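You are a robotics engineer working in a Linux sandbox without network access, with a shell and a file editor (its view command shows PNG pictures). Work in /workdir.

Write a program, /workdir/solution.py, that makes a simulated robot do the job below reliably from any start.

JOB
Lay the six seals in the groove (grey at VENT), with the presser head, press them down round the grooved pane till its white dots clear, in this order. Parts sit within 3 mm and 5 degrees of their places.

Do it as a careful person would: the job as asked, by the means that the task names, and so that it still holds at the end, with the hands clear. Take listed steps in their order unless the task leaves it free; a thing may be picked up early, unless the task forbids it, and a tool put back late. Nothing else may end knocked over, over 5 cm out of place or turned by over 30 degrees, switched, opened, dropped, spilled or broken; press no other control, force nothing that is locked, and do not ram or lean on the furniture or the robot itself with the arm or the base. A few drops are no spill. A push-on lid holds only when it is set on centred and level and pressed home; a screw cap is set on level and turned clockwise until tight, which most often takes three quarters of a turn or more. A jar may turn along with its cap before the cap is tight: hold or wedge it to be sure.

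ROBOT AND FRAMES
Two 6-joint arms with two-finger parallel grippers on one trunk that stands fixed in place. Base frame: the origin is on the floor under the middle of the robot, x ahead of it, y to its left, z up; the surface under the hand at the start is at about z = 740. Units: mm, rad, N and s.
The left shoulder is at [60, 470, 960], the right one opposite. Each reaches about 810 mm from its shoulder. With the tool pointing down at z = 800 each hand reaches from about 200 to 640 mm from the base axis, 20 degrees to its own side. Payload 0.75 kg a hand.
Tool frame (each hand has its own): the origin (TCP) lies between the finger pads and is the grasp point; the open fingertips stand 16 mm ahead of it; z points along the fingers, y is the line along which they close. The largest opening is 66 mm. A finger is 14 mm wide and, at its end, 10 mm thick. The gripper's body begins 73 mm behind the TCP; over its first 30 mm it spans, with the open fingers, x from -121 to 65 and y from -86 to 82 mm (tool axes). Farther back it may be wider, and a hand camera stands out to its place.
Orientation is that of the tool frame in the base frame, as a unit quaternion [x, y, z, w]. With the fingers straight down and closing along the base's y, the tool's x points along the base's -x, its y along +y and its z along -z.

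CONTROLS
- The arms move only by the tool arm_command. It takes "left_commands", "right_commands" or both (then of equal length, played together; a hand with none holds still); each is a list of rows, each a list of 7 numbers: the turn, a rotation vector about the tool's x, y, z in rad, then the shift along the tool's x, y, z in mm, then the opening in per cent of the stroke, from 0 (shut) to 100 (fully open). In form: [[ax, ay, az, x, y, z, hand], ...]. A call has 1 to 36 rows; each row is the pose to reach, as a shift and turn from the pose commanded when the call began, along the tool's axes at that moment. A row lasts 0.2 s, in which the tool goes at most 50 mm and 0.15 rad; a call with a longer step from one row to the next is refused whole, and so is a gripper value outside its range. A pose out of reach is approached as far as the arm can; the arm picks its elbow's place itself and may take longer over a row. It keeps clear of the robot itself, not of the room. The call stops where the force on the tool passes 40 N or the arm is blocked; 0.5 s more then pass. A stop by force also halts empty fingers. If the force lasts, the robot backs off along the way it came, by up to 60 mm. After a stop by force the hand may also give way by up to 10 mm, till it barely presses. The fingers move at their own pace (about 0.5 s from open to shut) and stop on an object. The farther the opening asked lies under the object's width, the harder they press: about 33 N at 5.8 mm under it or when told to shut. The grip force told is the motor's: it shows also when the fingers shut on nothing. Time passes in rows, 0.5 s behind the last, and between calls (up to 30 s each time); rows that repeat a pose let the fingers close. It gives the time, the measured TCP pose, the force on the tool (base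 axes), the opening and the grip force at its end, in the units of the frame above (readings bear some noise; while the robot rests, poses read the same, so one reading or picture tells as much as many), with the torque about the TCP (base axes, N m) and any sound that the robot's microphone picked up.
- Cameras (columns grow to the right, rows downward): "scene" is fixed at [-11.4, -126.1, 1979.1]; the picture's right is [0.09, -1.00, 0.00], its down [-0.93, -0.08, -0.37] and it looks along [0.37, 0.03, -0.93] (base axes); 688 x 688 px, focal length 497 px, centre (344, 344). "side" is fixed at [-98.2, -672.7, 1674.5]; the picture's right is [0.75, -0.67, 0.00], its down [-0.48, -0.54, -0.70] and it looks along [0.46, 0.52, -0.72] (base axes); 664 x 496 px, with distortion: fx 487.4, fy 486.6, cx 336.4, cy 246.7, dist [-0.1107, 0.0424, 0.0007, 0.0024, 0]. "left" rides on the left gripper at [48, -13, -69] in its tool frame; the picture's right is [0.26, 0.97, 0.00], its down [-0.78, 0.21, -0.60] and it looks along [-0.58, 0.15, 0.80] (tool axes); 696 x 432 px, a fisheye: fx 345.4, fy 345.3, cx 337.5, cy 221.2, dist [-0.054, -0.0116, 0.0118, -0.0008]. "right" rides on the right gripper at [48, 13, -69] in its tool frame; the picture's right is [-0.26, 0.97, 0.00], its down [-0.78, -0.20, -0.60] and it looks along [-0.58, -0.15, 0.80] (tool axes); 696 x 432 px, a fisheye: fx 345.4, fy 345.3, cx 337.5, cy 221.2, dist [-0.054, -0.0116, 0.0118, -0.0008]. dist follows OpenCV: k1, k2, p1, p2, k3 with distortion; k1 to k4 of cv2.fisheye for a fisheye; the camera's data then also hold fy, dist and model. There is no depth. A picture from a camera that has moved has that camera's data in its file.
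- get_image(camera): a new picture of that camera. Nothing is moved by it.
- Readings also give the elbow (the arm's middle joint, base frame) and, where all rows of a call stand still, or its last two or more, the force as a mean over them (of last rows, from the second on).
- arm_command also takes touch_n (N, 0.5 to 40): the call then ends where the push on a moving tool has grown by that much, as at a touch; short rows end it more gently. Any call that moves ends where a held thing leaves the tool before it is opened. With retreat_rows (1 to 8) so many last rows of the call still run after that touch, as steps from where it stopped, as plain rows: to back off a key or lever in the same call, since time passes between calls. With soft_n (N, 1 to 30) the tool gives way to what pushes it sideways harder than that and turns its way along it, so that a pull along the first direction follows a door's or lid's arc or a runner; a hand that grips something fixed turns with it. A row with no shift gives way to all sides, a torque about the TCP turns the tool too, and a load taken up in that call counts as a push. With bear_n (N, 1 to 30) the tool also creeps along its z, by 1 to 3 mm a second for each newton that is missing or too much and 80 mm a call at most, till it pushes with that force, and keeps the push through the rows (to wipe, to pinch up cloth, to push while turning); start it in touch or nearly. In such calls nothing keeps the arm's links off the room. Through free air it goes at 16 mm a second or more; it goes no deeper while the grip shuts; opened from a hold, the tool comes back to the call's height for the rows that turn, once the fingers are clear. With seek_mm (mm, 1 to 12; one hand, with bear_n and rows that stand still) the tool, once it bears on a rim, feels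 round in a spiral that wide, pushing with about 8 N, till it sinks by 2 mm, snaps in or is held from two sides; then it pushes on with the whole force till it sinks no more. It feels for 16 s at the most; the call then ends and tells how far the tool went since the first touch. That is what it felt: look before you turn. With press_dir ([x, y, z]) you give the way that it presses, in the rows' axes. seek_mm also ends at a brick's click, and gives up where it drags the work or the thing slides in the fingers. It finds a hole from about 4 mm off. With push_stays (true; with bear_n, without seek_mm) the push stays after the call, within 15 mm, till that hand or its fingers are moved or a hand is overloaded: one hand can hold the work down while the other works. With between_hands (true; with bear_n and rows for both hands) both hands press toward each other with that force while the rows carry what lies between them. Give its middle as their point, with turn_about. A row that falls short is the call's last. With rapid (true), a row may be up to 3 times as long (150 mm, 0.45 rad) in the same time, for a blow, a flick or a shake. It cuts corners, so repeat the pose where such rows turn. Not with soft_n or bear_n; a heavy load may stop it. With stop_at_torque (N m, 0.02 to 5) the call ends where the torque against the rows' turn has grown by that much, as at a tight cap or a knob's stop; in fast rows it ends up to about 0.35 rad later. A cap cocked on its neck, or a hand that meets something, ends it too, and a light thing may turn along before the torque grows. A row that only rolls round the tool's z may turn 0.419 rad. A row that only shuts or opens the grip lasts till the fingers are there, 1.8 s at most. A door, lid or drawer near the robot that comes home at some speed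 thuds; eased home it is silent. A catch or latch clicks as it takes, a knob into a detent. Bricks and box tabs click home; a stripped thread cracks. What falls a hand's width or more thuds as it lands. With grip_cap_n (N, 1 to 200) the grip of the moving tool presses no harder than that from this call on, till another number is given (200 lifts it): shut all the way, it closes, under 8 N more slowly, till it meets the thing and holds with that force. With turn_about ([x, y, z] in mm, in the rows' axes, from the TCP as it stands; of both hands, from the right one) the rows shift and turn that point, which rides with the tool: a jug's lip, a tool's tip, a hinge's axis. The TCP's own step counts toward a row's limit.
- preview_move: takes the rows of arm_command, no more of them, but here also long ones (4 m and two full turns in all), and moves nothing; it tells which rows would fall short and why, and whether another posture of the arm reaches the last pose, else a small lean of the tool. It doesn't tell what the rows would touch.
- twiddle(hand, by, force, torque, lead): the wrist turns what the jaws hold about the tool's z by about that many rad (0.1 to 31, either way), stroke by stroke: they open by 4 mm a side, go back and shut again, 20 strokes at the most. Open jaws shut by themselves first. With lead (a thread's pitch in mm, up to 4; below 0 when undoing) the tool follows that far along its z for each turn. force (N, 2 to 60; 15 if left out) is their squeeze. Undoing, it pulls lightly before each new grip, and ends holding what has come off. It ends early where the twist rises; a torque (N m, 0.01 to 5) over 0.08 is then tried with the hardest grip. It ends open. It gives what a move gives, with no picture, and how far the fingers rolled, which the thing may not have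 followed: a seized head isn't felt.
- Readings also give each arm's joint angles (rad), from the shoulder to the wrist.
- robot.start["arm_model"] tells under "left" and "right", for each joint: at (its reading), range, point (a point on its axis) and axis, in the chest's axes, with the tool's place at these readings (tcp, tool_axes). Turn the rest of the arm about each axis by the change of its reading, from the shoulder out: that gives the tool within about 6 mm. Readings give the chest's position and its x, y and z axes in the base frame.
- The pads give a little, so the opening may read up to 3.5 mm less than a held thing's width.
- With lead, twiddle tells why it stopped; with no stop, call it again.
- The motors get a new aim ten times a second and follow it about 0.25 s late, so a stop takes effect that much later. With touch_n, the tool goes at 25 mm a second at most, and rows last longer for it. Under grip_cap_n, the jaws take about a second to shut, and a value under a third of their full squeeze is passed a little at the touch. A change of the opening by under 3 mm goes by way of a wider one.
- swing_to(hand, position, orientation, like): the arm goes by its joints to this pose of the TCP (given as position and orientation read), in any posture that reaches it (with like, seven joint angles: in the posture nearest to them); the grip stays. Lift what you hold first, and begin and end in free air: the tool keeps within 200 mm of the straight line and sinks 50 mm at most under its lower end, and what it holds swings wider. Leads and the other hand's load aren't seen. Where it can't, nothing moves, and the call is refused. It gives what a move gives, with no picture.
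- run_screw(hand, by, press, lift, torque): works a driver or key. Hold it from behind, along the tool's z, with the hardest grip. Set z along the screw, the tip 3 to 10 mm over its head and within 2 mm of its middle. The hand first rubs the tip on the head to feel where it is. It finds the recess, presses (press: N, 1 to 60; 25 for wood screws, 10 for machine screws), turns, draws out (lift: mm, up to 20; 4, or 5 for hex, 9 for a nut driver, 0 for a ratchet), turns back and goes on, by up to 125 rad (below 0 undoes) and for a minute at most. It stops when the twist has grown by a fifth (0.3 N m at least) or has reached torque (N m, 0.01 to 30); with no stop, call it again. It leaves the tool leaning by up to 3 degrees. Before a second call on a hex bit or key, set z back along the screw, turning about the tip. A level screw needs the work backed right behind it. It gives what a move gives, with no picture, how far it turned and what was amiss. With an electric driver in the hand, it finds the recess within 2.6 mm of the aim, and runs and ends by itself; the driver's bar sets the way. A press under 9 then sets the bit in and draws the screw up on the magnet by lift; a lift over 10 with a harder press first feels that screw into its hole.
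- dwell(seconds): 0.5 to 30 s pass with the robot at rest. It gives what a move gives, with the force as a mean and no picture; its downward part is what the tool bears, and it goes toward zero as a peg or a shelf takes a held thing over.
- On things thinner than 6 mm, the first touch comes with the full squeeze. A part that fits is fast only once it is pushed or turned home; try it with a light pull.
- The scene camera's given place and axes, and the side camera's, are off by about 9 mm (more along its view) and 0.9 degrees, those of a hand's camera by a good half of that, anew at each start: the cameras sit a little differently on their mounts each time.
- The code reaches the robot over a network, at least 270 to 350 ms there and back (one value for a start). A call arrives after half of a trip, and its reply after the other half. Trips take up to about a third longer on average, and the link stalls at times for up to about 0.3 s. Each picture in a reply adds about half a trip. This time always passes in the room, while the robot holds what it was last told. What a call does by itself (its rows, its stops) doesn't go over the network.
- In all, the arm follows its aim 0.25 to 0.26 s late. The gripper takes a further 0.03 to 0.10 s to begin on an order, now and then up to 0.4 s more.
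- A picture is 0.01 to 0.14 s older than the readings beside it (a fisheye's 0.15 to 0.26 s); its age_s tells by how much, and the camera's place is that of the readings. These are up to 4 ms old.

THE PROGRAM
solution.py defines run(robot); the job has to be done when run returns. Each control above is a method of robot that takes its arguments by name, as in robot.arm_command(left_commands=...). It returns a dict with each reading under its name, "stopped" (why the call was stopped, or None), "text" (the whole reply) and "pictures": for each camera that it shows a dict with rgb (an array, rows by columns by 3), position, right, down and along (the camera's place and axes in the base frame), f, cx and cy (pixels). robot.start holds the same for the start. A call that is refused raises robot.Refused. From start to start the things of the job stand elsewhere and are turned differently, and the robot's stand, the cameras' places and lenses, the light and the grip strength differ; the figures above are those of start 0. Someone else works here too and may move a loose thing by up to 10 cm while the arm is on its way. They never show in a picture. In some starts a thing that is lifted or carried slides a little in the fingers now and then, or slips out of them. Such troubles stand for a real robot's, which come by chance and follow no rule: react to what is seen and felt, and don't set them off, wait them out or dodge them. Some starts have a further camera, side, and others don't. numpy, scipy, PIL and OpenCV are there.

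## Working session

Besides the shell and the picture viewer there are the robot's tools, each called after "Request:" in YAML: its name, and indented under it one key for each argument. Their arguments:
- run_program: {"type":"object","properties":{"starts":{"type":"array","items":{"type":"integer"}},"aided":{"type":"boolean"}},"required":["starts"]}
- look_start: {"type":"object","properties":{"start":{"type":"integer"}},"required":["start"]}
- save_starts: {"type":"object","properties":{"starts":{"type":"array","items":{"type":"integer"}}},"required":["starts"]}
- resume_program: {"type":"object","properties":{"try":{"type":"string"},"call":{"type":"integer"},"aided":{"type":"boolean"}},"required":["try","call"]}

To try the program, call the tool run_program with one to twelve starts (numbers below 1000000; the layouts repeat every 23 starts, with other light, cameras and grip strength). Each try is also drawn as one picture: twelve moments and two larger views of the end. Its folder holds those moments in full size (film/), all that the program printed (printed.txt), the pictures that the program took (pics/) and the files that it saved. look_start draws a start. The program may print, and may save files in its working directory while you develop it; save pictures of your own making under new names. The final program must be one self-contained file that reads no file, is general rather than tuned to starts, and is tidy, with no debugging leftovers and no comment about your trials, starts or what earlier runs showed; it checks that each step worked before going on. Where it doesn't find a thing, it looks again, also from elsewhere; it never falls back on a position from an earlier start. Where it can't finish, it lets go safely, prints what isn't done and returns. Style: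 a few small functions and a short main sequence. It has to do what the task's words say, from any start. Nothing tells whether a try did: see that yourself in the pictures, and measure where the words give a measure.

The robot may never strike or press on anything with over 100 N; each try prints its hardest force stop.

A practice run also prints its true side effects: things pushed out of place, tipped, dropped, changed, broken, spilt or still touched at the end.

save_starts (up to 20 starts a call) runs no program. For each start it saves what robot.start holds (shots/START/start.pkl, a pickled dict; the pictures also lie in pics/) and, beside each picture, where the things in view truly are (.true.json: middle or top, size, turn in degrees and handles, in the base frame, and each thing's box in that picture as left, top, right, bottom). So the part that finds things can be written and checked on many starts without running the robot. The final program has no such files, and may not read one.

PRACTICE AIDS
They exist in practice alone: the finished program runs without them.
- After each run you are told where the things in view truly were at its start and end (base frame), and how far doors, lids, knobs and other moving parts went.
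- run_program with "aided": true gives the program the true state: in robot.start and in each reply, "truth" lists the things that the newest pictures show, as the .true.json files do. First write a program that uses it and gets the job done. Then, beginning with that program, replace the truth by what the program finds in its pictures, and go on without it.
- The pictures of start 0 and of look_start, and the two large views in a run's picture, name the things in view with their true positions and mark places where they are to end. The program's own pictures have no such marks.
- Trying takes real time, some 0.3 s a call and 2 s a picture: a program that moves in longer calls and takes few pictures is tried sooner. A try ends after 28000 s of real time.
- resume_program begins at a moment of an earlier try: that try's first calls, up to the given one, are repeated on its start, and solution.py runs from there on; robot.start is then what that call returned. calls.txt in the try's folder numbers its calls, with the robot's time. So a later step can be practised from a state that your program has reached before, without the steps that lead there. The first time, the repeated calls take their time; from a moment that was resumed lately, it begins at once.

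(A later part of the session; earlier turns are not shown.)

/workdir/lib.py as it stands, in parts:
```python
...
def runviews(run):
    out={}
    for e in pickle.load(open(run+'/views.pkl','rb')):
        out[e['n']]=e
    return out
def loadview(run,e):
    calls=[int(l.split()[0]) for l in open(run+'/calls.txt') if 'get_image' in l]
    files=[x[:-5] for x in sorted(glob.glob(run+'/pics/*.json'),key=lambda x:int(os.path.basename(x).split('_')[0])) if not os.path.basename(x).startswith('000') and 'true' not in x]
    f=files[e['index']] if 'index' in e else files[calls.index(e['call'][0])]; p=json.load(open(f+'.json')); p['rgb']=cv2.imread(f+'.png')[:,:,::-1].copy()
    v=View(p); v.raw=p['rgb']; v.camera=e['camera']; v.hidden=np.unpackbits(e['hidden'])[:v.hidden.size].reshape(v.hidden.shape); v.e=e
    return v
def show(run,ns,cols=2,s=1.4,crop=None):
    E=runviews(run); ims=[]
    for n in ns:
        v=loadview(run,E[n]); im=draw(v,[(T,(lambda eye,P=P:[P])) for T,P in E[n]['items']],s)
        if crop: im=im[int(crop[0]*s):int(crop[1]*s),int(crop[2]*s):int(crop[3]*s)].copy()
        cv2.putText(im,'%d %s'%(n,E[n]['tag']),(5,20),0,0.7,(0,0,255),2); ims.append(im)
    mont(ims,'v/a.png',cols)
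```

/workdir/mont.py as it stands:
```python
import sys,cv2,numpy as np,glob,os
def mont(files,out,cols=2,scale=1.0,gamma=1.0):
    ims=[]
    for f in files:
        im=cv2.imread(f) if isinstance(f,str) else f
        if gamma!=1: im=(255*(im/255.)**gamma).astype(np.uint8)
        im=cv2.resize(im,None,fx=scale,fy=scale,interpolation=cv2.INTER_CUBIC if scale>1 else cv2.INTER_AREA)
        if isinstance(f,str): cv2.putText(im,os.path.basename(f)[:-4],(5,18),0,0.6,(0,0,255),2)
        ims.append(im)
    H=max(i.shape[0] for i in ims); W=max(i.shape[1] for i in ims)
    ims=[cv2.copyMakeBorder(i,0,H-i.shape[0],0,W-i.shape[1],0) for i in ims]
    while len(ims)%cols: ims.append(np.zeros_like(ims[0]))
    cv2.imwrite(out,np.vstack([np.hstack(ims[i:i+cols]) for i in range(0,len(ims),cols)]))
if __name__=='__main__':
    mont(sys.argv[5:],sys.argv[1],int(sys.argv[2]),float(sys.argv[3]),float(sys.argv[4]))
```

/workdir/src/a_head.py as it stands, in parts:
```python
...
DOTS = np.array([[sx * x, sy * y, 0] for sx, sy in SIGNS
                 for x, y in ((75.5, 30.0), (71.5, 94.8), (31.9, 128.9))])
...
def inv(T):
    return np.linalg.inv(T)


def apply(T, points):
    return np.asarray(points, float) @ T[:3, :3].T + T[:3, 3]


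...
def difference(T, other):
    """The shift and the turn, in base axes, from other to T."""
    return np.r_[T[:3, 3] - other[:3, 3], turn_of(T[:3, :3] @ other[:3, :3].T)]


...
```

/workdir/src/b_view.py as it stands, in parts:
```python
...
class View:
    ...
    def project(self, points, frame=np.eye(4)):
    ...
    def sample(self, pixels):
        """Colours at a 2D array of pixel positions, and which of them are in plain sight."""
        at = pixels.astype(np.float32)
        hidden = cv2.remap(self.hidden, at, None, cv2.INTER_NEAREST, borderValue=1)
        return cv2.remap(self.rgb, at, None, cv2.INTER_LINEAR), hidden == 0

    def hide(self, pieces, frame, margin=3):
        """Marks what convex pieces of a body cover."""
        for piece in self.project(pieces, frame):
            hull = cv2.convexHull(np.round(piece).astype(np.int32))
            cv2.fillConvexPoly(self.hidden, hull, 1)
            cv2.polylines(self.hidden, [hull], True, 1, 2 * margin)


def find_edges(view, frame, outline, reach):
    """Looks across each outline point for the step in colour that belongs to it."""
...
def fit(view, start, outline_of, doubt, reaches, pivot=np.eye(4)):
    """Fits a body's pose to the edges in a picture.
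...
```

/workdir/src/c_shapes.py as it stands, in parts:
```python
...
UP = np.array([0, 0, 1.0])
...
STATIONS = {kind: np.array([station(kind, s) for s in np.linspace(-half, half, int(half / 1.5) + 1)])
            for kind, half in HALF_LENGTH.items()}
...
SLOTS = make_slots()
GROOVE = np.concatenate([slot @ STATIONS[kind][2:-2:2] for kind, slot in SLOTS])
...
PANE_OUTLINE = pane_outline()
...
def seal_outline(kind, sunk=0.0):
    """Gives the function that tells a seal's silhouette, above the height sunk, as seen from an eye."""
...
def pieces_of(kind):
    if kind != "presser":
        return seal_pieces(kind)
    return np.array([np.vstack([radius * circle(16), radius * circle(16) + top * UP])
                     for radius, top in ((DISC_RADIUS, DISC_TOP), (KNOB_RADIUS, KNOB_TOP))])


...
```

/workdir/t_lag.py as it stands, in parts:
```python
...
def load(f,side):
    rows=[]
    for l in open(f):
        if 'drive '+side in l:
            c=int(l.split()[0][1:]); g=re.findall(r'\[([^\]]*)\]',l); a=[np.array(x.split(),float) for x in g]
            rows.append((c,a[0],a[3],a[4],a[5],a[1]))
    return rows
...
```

Request:
resume_program:
  try: "014_start0"
  call: 216
  aided: true

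```text
start 0: the program ran to its end; ended at 562 s after 53 calls; force stops 0; side effects: none; picture: runs/017_start0/film.png
truly, at the start (base frame, mm): corner seal middle [556.0, 27.0, 748.0], turned 130.0 degrees; corner seal middle [505.0, 501.0, 748.0], turned 41.0 degrees; corner seal middle [365.0, 410.0, 748.0], turned 9.0 degrees; corner seal middle [391.0, 53.0, 748.0], turned 145.0 degrees; straight seal middle [358.0, -142.0, 748.0], turned 15.0 degrees; vent seal middle [450.0, 635.0, 748.0], turned -10.0 degrees; presser head middle [539.0, -106.0, 769.0], turned -65.0 degrees; grooved pane middle [449.0, 260.0, 766.0], turned -90.0 degrees; seal leaflet middle [797.0, 260.0, 873.0], turned -90.0 degrees
truly, at the end (base frame, mm): corner seal middle [392.0, 146.0, 775.0], turned 137.0 degrees; corner seal middle [507.0, 373.0, 774.0], turned -45.0 degrees; corner seal middle [391.0, 374.0, 774.0], turned 45.0 degrees; corner seal middle [507.0, 147.0, 774.0], turned -135.0 degrees; straight seal middle [539.0, 258.0, 779.0], turned 90.0 degrees; vent seal middle [358.0, 260.0, 774.0], turned 90.0 degrees; presser head middle [539.0, -106.0, 769.0], turned -65.0 degrees; grooved pane middle [449.0, 260.0, 766.0], turned -90.0 degrees
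```

```bash
cd /workdir; grep -E "height|SEATED|STOP|Error" runs/017_start0/out.txt | cut -c1-260; python - <<'E'
from lib import *
show('runs/017_start0',[1,4,7,10,13,16,17,18],2,1.1)
E
```

```text
#3 t444 [v1] height corner [3.6 3.7 3.7 3.7 3.8 0.6 1.4 1.  2.2 0.5 3.9 0.9 1.2 1.  3.5 0.9 3.4 2.2 1.6 1.3 1.5 1.6 1.3 1.3] [1.15 1.14] TRUE [507.0, 373.0, 774.0] yaw -45.0 tilt 0 z [766.0, 781.0]
#3 t444  SEATED 0 [np.float64(3.7956809117411177), np.float64(1.3333598874475556)]
#5 t447 [v2] height corner [1.  1.1 1.4 1.4 1.6 1.2 1.  1.4 1.5 3.7 1.  1.  4.2 0.6 0.6 0.9 0.7 1.  1.  1.1 0.7 1.6 0.4 0.5] [1.14 1.13] TRUE [507.0, 373.0, 774.0] yaw -45.0 tilt 0 z [766.0, 781.0]
#5 t447  SEATED 0 [np.float64(1.4266607644154532), np.float64(0.8088557255441028)]
#7 t449 [v3] height corner [-2.1  1.1  1.8  2.3  2.5  2.4  1.6  1.7  0.9  2.3  3.   2.6  3.1  2.4  2.6  2.6  2.5  2.7  0.9  1.   1.2  1.2  2.2  2.3] [0.89 0.91] TRUE [507.0, 373.0, 774.0] yaw -45.0 tilt 0 z [766.0, 781.0]
#7 t449  SEATED 0 [np.float64(2.276592363438488), np.float64(1.2769265643435528)]
#10 t457 [v4] height corner [0.8 0.8 0.8 0.7 3.8 2.7 3.4 0.7 0.7 0.9 0.9 0.8 4.  1.  1.2 1.1 3.2 4.  1.6 1.7 1.9 1.8 1.8 1.9] [1.4  1.35] TRUE [507.0, 147.0, 774.0] yaw -135.0 tilt 0 z [766.0, 781.0]
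#10 t457  SEATED 1 [np.float64(0.8177738842123017), np.float64(1.8436925228018446)]
#12 t460 [v5] height corner [6.6 3.2 3.1 3.1 3.2 0.5 0.5 2.6 3.4 3.1 3.3 3.2 3.5 2.7 3.2 2.1 1.3 2.  1.9 2.2 2.6 2.4 1.9 3.1] [0.93 0.9 ] TRUE [507.0, 147.0, 774.0] yaw -135.0 tilt 0 z [766.0, 781.0]
#12 t460  SEATED 1 [np.float64(3.0831821488783855), np.float64(2.2204173022046527)]
#15 t470 [v6] height corner [ 4.3  2.   1.2  1.3  1.4  1.4  3.5  6.4 63.3 12.9  4.3  2.5  1.6  1.   1.4  1.2  1.4  1.3  1.6  1.6  0.2 -2.6  1.3  0.1] [0.86 0.85] TRUE [507.0, 147.0, 774.0] yaw -135.0 tilt 0 z [766.0, 781.0]
#15 t470  SEATED 1 [np.float64(1.3862650056359862), np.float64(0.30220244041104943)]
#17 t475 [v7] height corner [nan nan nan 1.8 1.7 2.7 3.9 1.3 1.4 1.5 1.6 1.6 1.4 1.6 1.5 1.3 3.3 3.9 4.5 4.5 1.5 4.4 1.6 1.9] [1.41 1.36] TRUE [391.0, 374.0, 774.0] yaw 45.0 tilt 0 z [766.0, 781.0]
#17 t475  SEATED 2 [np.float64(1.7135560317288039), np.float64(1.68342479316626)]
#20 t485 [v8] height corner [ 1.3  1.4  1.4  1.4  1.1  1.2  1.2  1.1  1.5  2.1  2.5  2.3  8.3 16.6 76.  16.7  5.3  3.7  3.6  4.2  2.9  2.2  2.6  2.6] [1.41 0.94] TRUE [391.0, 374.0, 774.0] yaw 45.0 tilt 0 z [766.0, 781.0]
#20 t485  SEATED 2 [np.float64(1.3788787422080757), np.float64(2.57282174915446)]
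#22 t490 [v9] height corner [0.4 0.4 0.6 3.4 3.4 0.3 0.  0.6 0.4 0.3 0.3 0.5 0.2 0.6 0.5 0.5 0.5 0.5 0.6 0.8 0.8 1.1 1.  0.6] [1.5  1.06] TRUE [391.0, 374.0, 774.0] yaw 45.0 tilt 0 z [766.0, 781.0]
#22 t490  SEATED 2 [np.float64(0.46477079623212186), np.float64(0.9699521275232796)]
#24 t495 [v10] height corner [-0.2 -0.5  5.5  5.2  4.8  5.1  4.1  2.8  4.7  4.7  4.9  4.7  5.1  5.3  5.5  5.8  5.9  6.5  5.6  6.8  7.3  7.7  8.   8.2] [1.43 1.39] TRUE [392.0, 146.0, 775.0] yaw 137.0 tilt 4 z [765.0, 786.0]
#24 t495  SEATED 3 [np.float64(4.887317791691863), np.float64(7.695040393875741)]
#26 t498 [v11] height corner [3.1 5.9 5.5 5.2 4.6 4.8 4.5 3.5 4.9 4.8 4.7 4.6 5.  5.  5.5 5.5 5.8 2.6 4.4 6.6 7.3 7.6 7.7 8.2] [1.32 1.39] TRUE [392.0, 146.0, 775.0] yaw 137.0 tilt 4 z [765.0, 786.0]
#26 t498  SEATED 3 [np.float64(5.364243525495135), np.float64(7.310065563481903)]
#29 t506 [v12] height corner [0.2 1.5 1.6 1.2 1.3 1.  0.9 1.  1.1 1.1 1.2 1.4 1.5 1.7 1.8 2.2 2.5 2.8 2.8 3.1 2.8 3.1 2.8 2.1] [1.52 1.05] TRUE [392.0, 146.0, 775.0] yaw 137.0 tilt 4 z [765.0, 786.0]
#29 t506  SEATED 3 [np.float64(1.4054275438937036), np.float64(2.785395550582776)]
#31 t510 [v13] height straight [ nan  4.5  3.1  2.4  5.7  2.   1.6  8.1  7.4  6.8  6.2 -1.6  7.5  3.5  4.4  2.5  1.8  0.7] [1.44 1.39] TRUE [539.0, 258.0, 779.0] yaw 90.0 tilt 6 z [766.0, 793.0]
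#31 t510  SEATED 4 [np.float64(3.107116633247719), np.float64(3.0427473901537123)]
#33 t513 [v14] height straight [-0.4  1.   0.6 -0.4  7.9  7.8  7.7  6.3 -1.9 -2.5  5.8  4.9  3.9  3.3  3.3  nan  6.2  1.1] [1.27 1.49] TRUE [539.0, 258.0, 779.0] yaw 90.0 tilt 6 z [766.0, 793.0]
#33 t513  SEATED 4 [np.float64(0.9892005058757564), np.float64(3.32174937226824)]
#35 t519 [v15] height straight [-0.   nan  nan  nan -6.7  1.1  nan  2.4 10.2  5.8  4.5  4.2  3.6  3.1  2.7  2.5  3.   1.1] [1.03 0.89] TRUE [539.0, 258.0, 779.0] yaw 90.0 tilt 6 z [766.0, 793.0]
#35 t519  SEATED 4 [np.float64(0.909874624897081), np.float64(2.6537024545028953)]
#37 t522 [v16] height vent [-0.   0.2  0.7  0.4  0.7  0.4  0.3  0.4  0.3  0.3  0.2  0.4  0.2  0.4  3.5  0.5  0.2  0.5] [1.45 1.91] TRUE [358.0, 260.0, 774.0] yaw 90.0 tilt 0 z [766.0, 781.0]
#37 t522  SEATED 5 [np.float64(0.5643013653390844), np.float64(0.3472393916400365)]
#39 t525 [v17] height vent [1.6 1.2 1.2 1.2 0.9 1.  1.3 3.3 3.  3.1 3.6 0.4 1.1 0.9 0.9 0.9 0.9 1. ] [1.39 1.46] TRUE [358.0, 260.0, 774.0] yaw 90.0 tilt 0 z [766.0, 781.0]
#39 t525  SEATED 5 [np.float64(1.2408152612889773), np.float64(0.8863016187721686)]
#41 t528 [v18] height vent [ 0.6  1.5  1.6  1.4  1.3  2.3 -4.1  0.4  0.  -0.2  0.4  4.1  3.9  4.5  4.4  3.9  0.7  0.6] [0.97 0.99] TRUE [358.0, 260.0, 774.0] yaw 90.0 tilt 0 z [766.0, 781.0]
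#41 t528  SEATED 5 [np.float64(1.3488311915243276), np.float64(4.155959098368739)]
```

View /workdir/v/a.png

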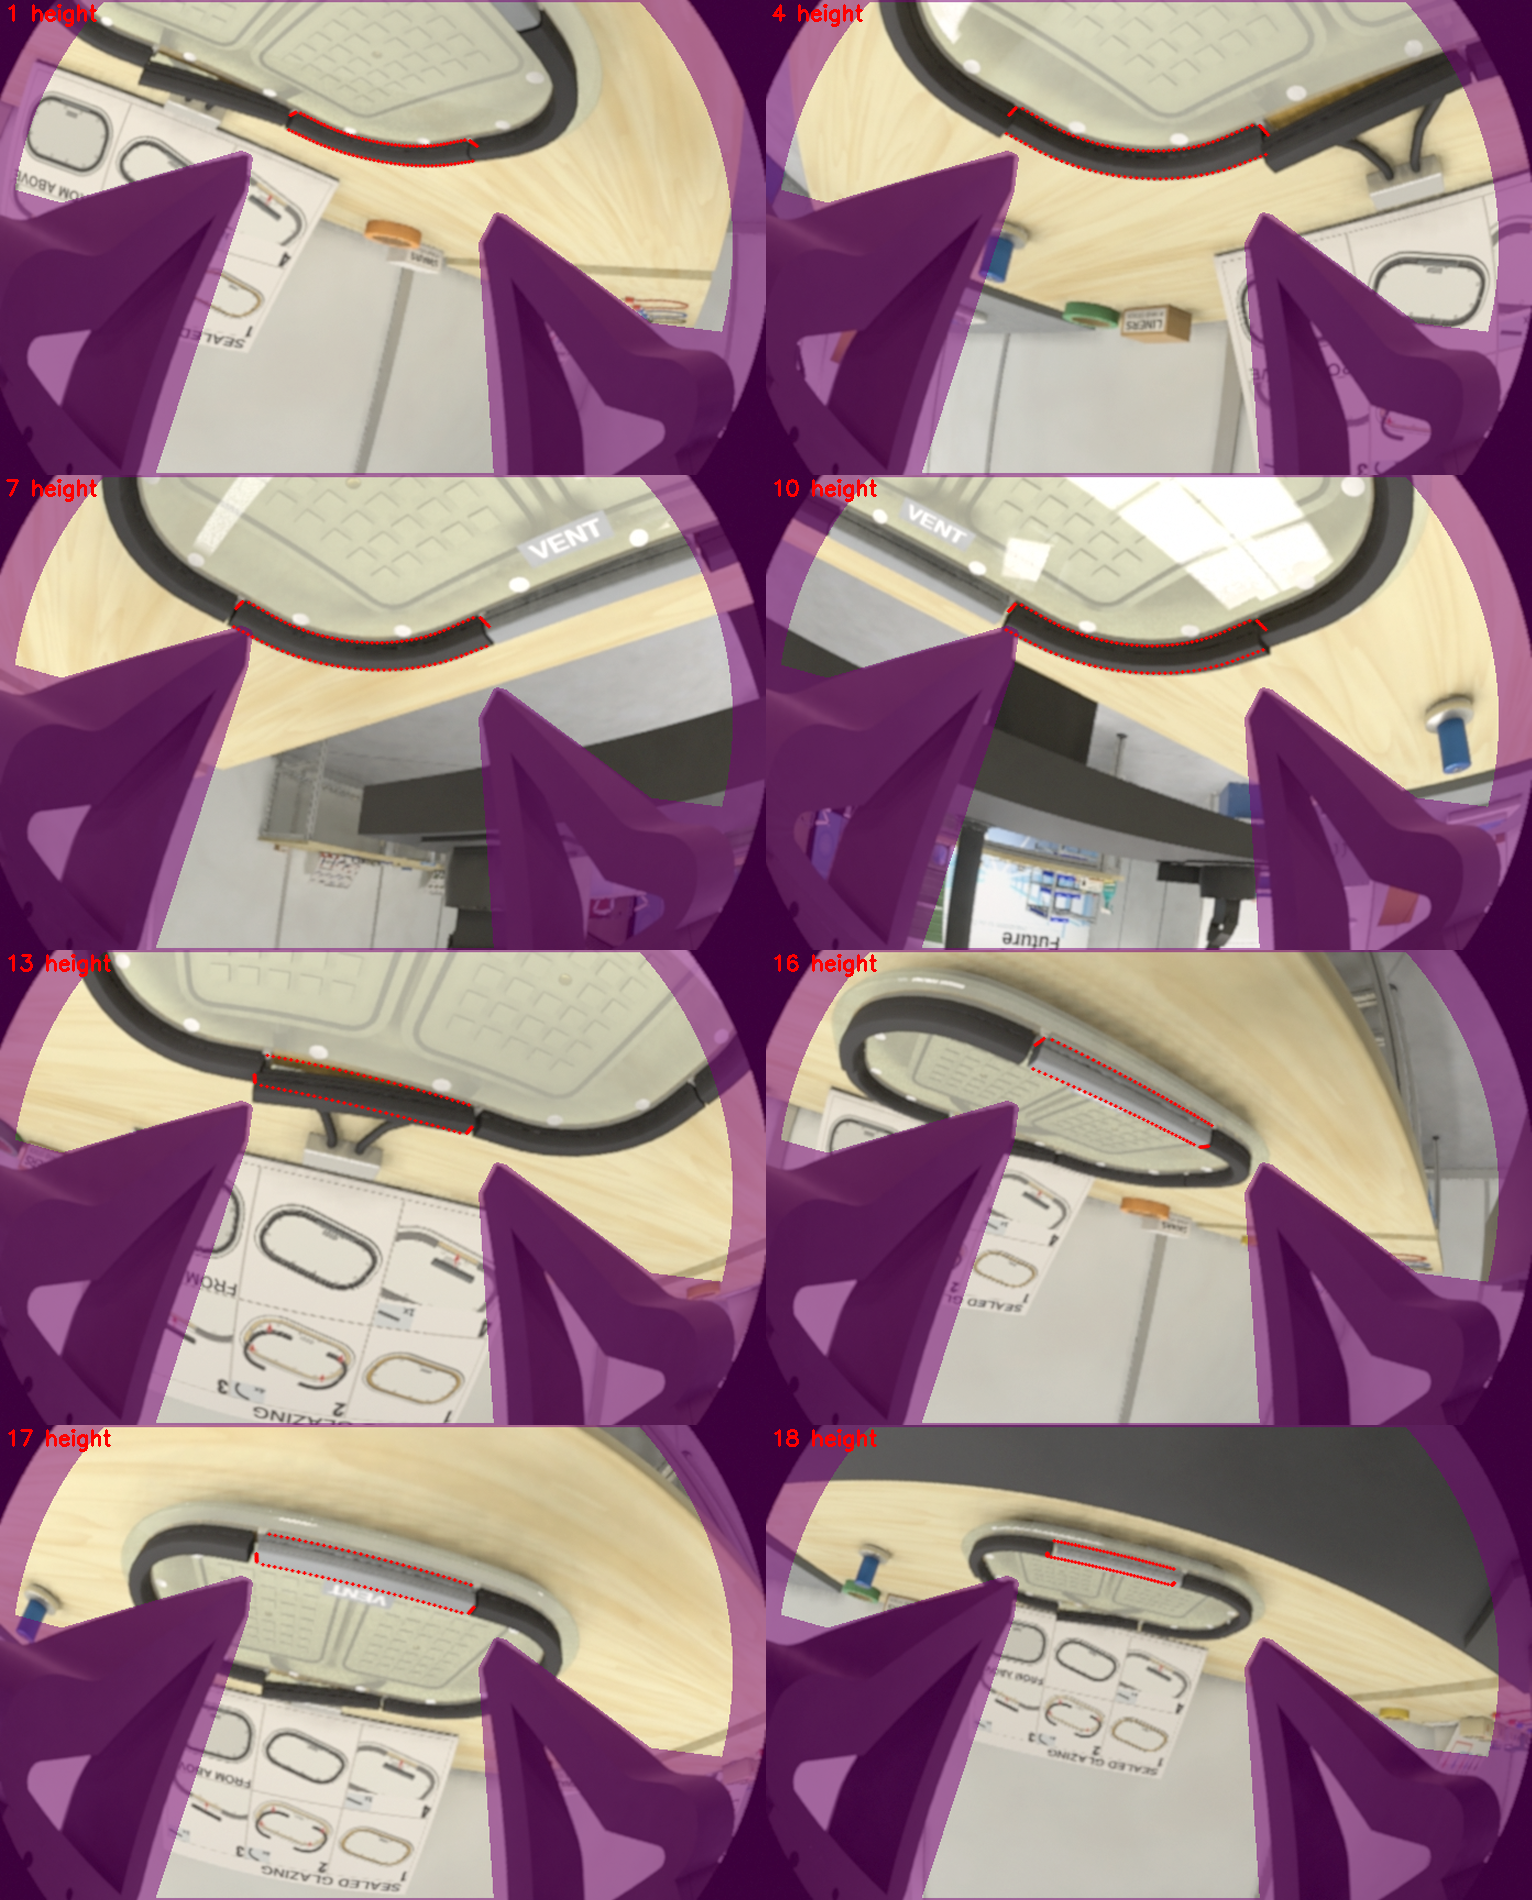

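```bash
cd /workdir; export OMP_NUM_THREADS=1 OPENBLAS_NUM_THREADS=1; cat > t_seat.py <<'E'
from lib import *
run='runs/017_start0'
E=runviews(run); st=pickle.load(open('runs/014_start0/state.pkl','rb'))
ims=[]
for n in range(1,19):
    v=loadview(run,E[n]); index=(n-1)//3; kind,slot=SLOTS[index]
    hid=v.hidden.copy()
    pane=st['pane']
    for k,s in SLOTS: v.hide(pieces_of(k),pane@s)
    pane,share,count=fit(v,pane,lambda eye:PANE_OUTLINE,[2]*3+[0.01]*3,(5,3,2,1.5,1),inv(pane)@v.camera)
    v.hidden=hid
    place=pane@slot
    ol=seal_outline(kind)(inv(place)@v.camera[:,3]); m=len(STATIONS[kind])-2
    top=ol[0][:2*m,2].reshape(2,m).argmax(0)*m+np.arange(m)
    ol=[c[top] for c in ol]
    edges,normals,found,_=find_edges(v,place,ol,7)
    at=v.project(ol[0],place)
    ex,per=(((p-at)*normals).sum(1) for p in (edges,v.project(ol[0]+UP,place)))
    h=np.where(found,ex/per,np.nan)
    eye=apply(inv(place),v.camera[:3,3])
    print(n,kind,index,'in' if eye[1]>0 else 'out',round(share,2),count,difference(pane,st['pane'])[:3],h[::3].round(1))
E
python t_seat.py
```

```text
1 corner 0 in 0.94 17 [-0.16  2.69 -0.32] [-1.2 -1.  -1.2 -1.1 -1.3 -1.2 -1.3 -1.2 -1.2 -1.2 -1.1 -1.2 -1.2 -1.4 -1.2 -1.1]
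2 corner 0 in 1.0 31 [-0.02  2.27  0.07] [-1.1 -1.  -1.1 -1.  -1.  -0.9 -0.9 -1.  -0.9 -1.1 -1.1 -1.1 -1.1 -1.1 -0.9 -1.2]
3 corner 0 in 0.86 37 [ 0.73  2.06 -0.68] [-1.3 -1.  -1.1 -0.9 -1.  -1.  -0.7 -1.  -0.9 -0.9 -0.9 -1.  -1.  -0.9 -0.9 -0.7]
4 corner 1 in 0.97 34 [0.66 0.5  0.3 ] [-1.  -0.9 -1.  -1.1 -1.1 -1.  -0.9 -0.9 -0.8 -0.8 -0.9 -0.9 -0.8 -0.7 -0.6 -0.6]
5 corner 1 in 1.0 39 [1.62 1.02 0.39] [-0.7 -1.3 -1.2 -1.3 -1.6 -1.4 -1.5 -1.3 -1.3 -1.6 -1.2 -1.2 -1.3 -1.1 -1.   7.4]
6 corner 1 in 1.0 5 [-1.06  0.13 -1.5 ] [ 4.6  0.2  0.7  0.9  8.3 28.1 -6.  -2.5 -1.9 -1.3 -0.9 -0.7 -0.5 -0.5 -0.4 -0.8]
7 corner 2 in 1.0 42 [-0.05  0.59  0.09] [ nan  nan -0.5 -0.6 -0.6 -0.6 -0.6 -0.6 -0.7 -0.8 -0.8 -0.8 -1.  -1.1 -0.9 -0.8]
8 corner 2 out 0.96 26 [ 1.5  -1.09  2.15] [-0.1  0.  -0.  -0.1 -0.2 -0.3 -0.5 -0.7  7.9 26.6 -1.9 -1.2 -1.3 -1.  -0.8 -1. ]
9 corner 2 out 1.0 5 [2.34 0.83 1.11] [-0.9 -0.9 -0.7 -0.7 -0.8 -0.1 -0.4 -0.3 -0.5 -0.4 -0.2 -0.4 -0.3 -0.4 -0.4 -0.4]
10 corner 3 in 0.93 41 [ 0.07 -0.18  0.39] [-3.1 -5.5  0.2 -0.1 -0.4 -0.4 -0.4 -0.3  0.1  0.3  0.5  0.8  1.4  1.9  2.5  2.8]
11 corner 3 in 1.0 37 [ 0.37 -0.34  0.06] [ 1.2  0.9  0.3 -0.1 -0.4 -0.3 -0.5 -0.2 -0.1  0.1  0.4  0.7  1.3  1.7  2.3  2.7]
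12 corner 3 out 0.0 0 [0. 0. 0.] [-0.8 -0.6 -0.6 -0.7 -0.4 -0.5 -0.2  0.1  0.   0.4  1.2  1.7  2.2  3.1  4.   4.2]
13 straight 4 in 1.0 40 [ 0.51  1.04 -0.2 ] [ 4.4  3.3  2.3  1.3  7.1  6.   4.8 -3.   4.   1.6  0.4 -0.5]
14 straight 4 in 1.0 36 [1.04 1.11 0.31] [ 3.   1.6  8.6  7.5  6.6  8.6  4.2  3.6  2.5  1.4  8.  -0.6]
15 straight 4 in 0.87 39 [-0.02  2.87 -1.17] [ nan  0.4  5.6  7.6  6.6  5.8  4.6  3.4  2.3  1.3 -0.  -0.8]
16 vent 5 out 0.63 12 [-0.97  3.44 -0.94] [ 0.4  0.1 -0.2 -0.3 -0.3 -0.3 -0.3  0.1 -0.3 -5.5 -0.2 -0.5]
17 vent 5 out 0.91 10 [ 0.02  2.43 -0.61] [-0.4 -0.5 -0.5 -0.4  8.2  4.8  1.5  1.5 -0.6 -0.7 -0.6 -0.7]
18 vent 5 out 0.0 0 [0. 0. 0.] [-2.1 -2.1 -2.1 -2.1 -1.6 -3.3 -2.1 -2.5 -2.6 -2.2 -2.4 -2.6]
```

```bash
cd /workdir; export OMP_NUM_THREADS=1 OPENBLAS_NUM_THREADS=1; ls runs; cat > t_dots.py <<'E'
from lib import *
def level(v,pane,dot):
    patch=dot+np.stack([*np.meshgrid(np.arange(-6,7),np.arange(-6,7)),np.zeros((13,13))],-1)
    rgb,seen=v.sample(v.project(patch,pane))
    return cv2.erode(rgb[...,2].copy(),np.ones((5,5),np.uint8))[2:-2,2:-2].max(),seen.all()
def base(v,pane,dot):
    patch=0.8*dot+np.stack([*np.meshgrid(np.arange(-20,21,2),np.arange(-20,21,2)),np.zeros((21,21))],-1)
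    rgb,seen=v.sample(v.project(patch,pane))
    return np.median(rgb[...,2])
for run in sorted(glob.glob('runs/0*')):
    if not os.path.exists(run+'/views.pkl'): continue
    E=runviews(run); A=[];B=[];L=[]
    for n,e in E.items():
        if e['tag'] not in ('pane','dots','height'): continue
        try: v=loadview(run,e)
        except Exception as x: continue
        pane=e['items'][0][0] if e['tag']!='height' else pickle.load(open('runs/014_start0/state.pkl','rb'))['pane']
        for d in DOTS:
            if np.linalg.norm(apply(pane,d)-v.camera[:3,3])>300: continue
            l,ok=level(v,pane,d); b=base(v,pane,d)
            if not ok: continue
            A.append(l/b); L.append((l,b))
            g=GROOVE[np.linalg.norm(GROOVE[:,:2,3]-d[:2],axis=1).argmin()]
            d2=d+g[:3,0]*16*np.sign(g[:2,0]@(-d[:2]*[1,0] if abs(d[1])>100 else -d[:2]*[0,1]))+g[:3,1]*1
            l,ok=level(v,pane,d2)
            if ok: B.append(l/b)
    if A: print(run,len(A),'dot',np.percentile(A,[2,5,10,50,90]),'none',np.percentile(B,[10,50,80,90,95]),np.median(L,0))
E
python t_dots.py
```

```text
003_start13
004_start1
005_start11
005_start14
005_start16
006_start14
007_start1
007_start10
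007_start11
007_start14
007_start2
007_start3
007_start4
007_start5
007_start6
007_start7
007_start8
007_start9
008_start1
008_start14
009_start14
010_start14
011_start14
012_start14
013_start0
013_start14
014_start0
015_start0
016_start0
017_start0
runs/008_start1 77 dot [0.99 1.01 1.34 1.47 1.58] none [0.88 0.96 1.03 1.06 1.19] [214.17 146.68]
runs/008_start14 49 dot [1.   1.11 1.26 1.38 1.45] none [0.86 0.94 1.02 1.07 1.13] [211.71 155.44]
runs/009_start14 60 dot [1.01 1.01 1.02 1.35 1.47] none [0.87 1.   1.03 1.05 1.25] [215.87 154.64]
runs/010_start14 48 dot [1.   1.01 1.02 1.36 1.47] none [0.86 0.95 1.02 1.03 1.14] [219.39 161.98]
runs/011_start14 59 dot [1.01 1.09 1.2  1.39 1.47] none [0.87 1.   1.06 1.08 1.09] [214.81 149.59]
runs/012_start14 66 dot [0.99 1.   1.01 1.37 1.47] none [0.86 0.99 1.05 1.09 1.27] [216.77 151.75]
runs/013_start0 105 dot [0.95 1.   1.23 1.54 1.67] none [0.87 0.98 1.05 1.22 1.51] [217.26 138.03]
runs/013_start14 62 dot [0.99 1.01 1.18 1.42 1.62] none [0.87 0.96 1.   1.19 1.32] [219.89 151.51]
runs/014_start0 98 dot [0.95 1.   1.37 1.56 1.87] none [0.86 0.99 1.05 1.34 2.09] [219.92 139.74]
runs/017_start0 106 dot [0.32 0.36 0.5  1.36 1.5 ] none [0.39 0.96 1.02 1.04 1.08] [193.52 142.76]
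```

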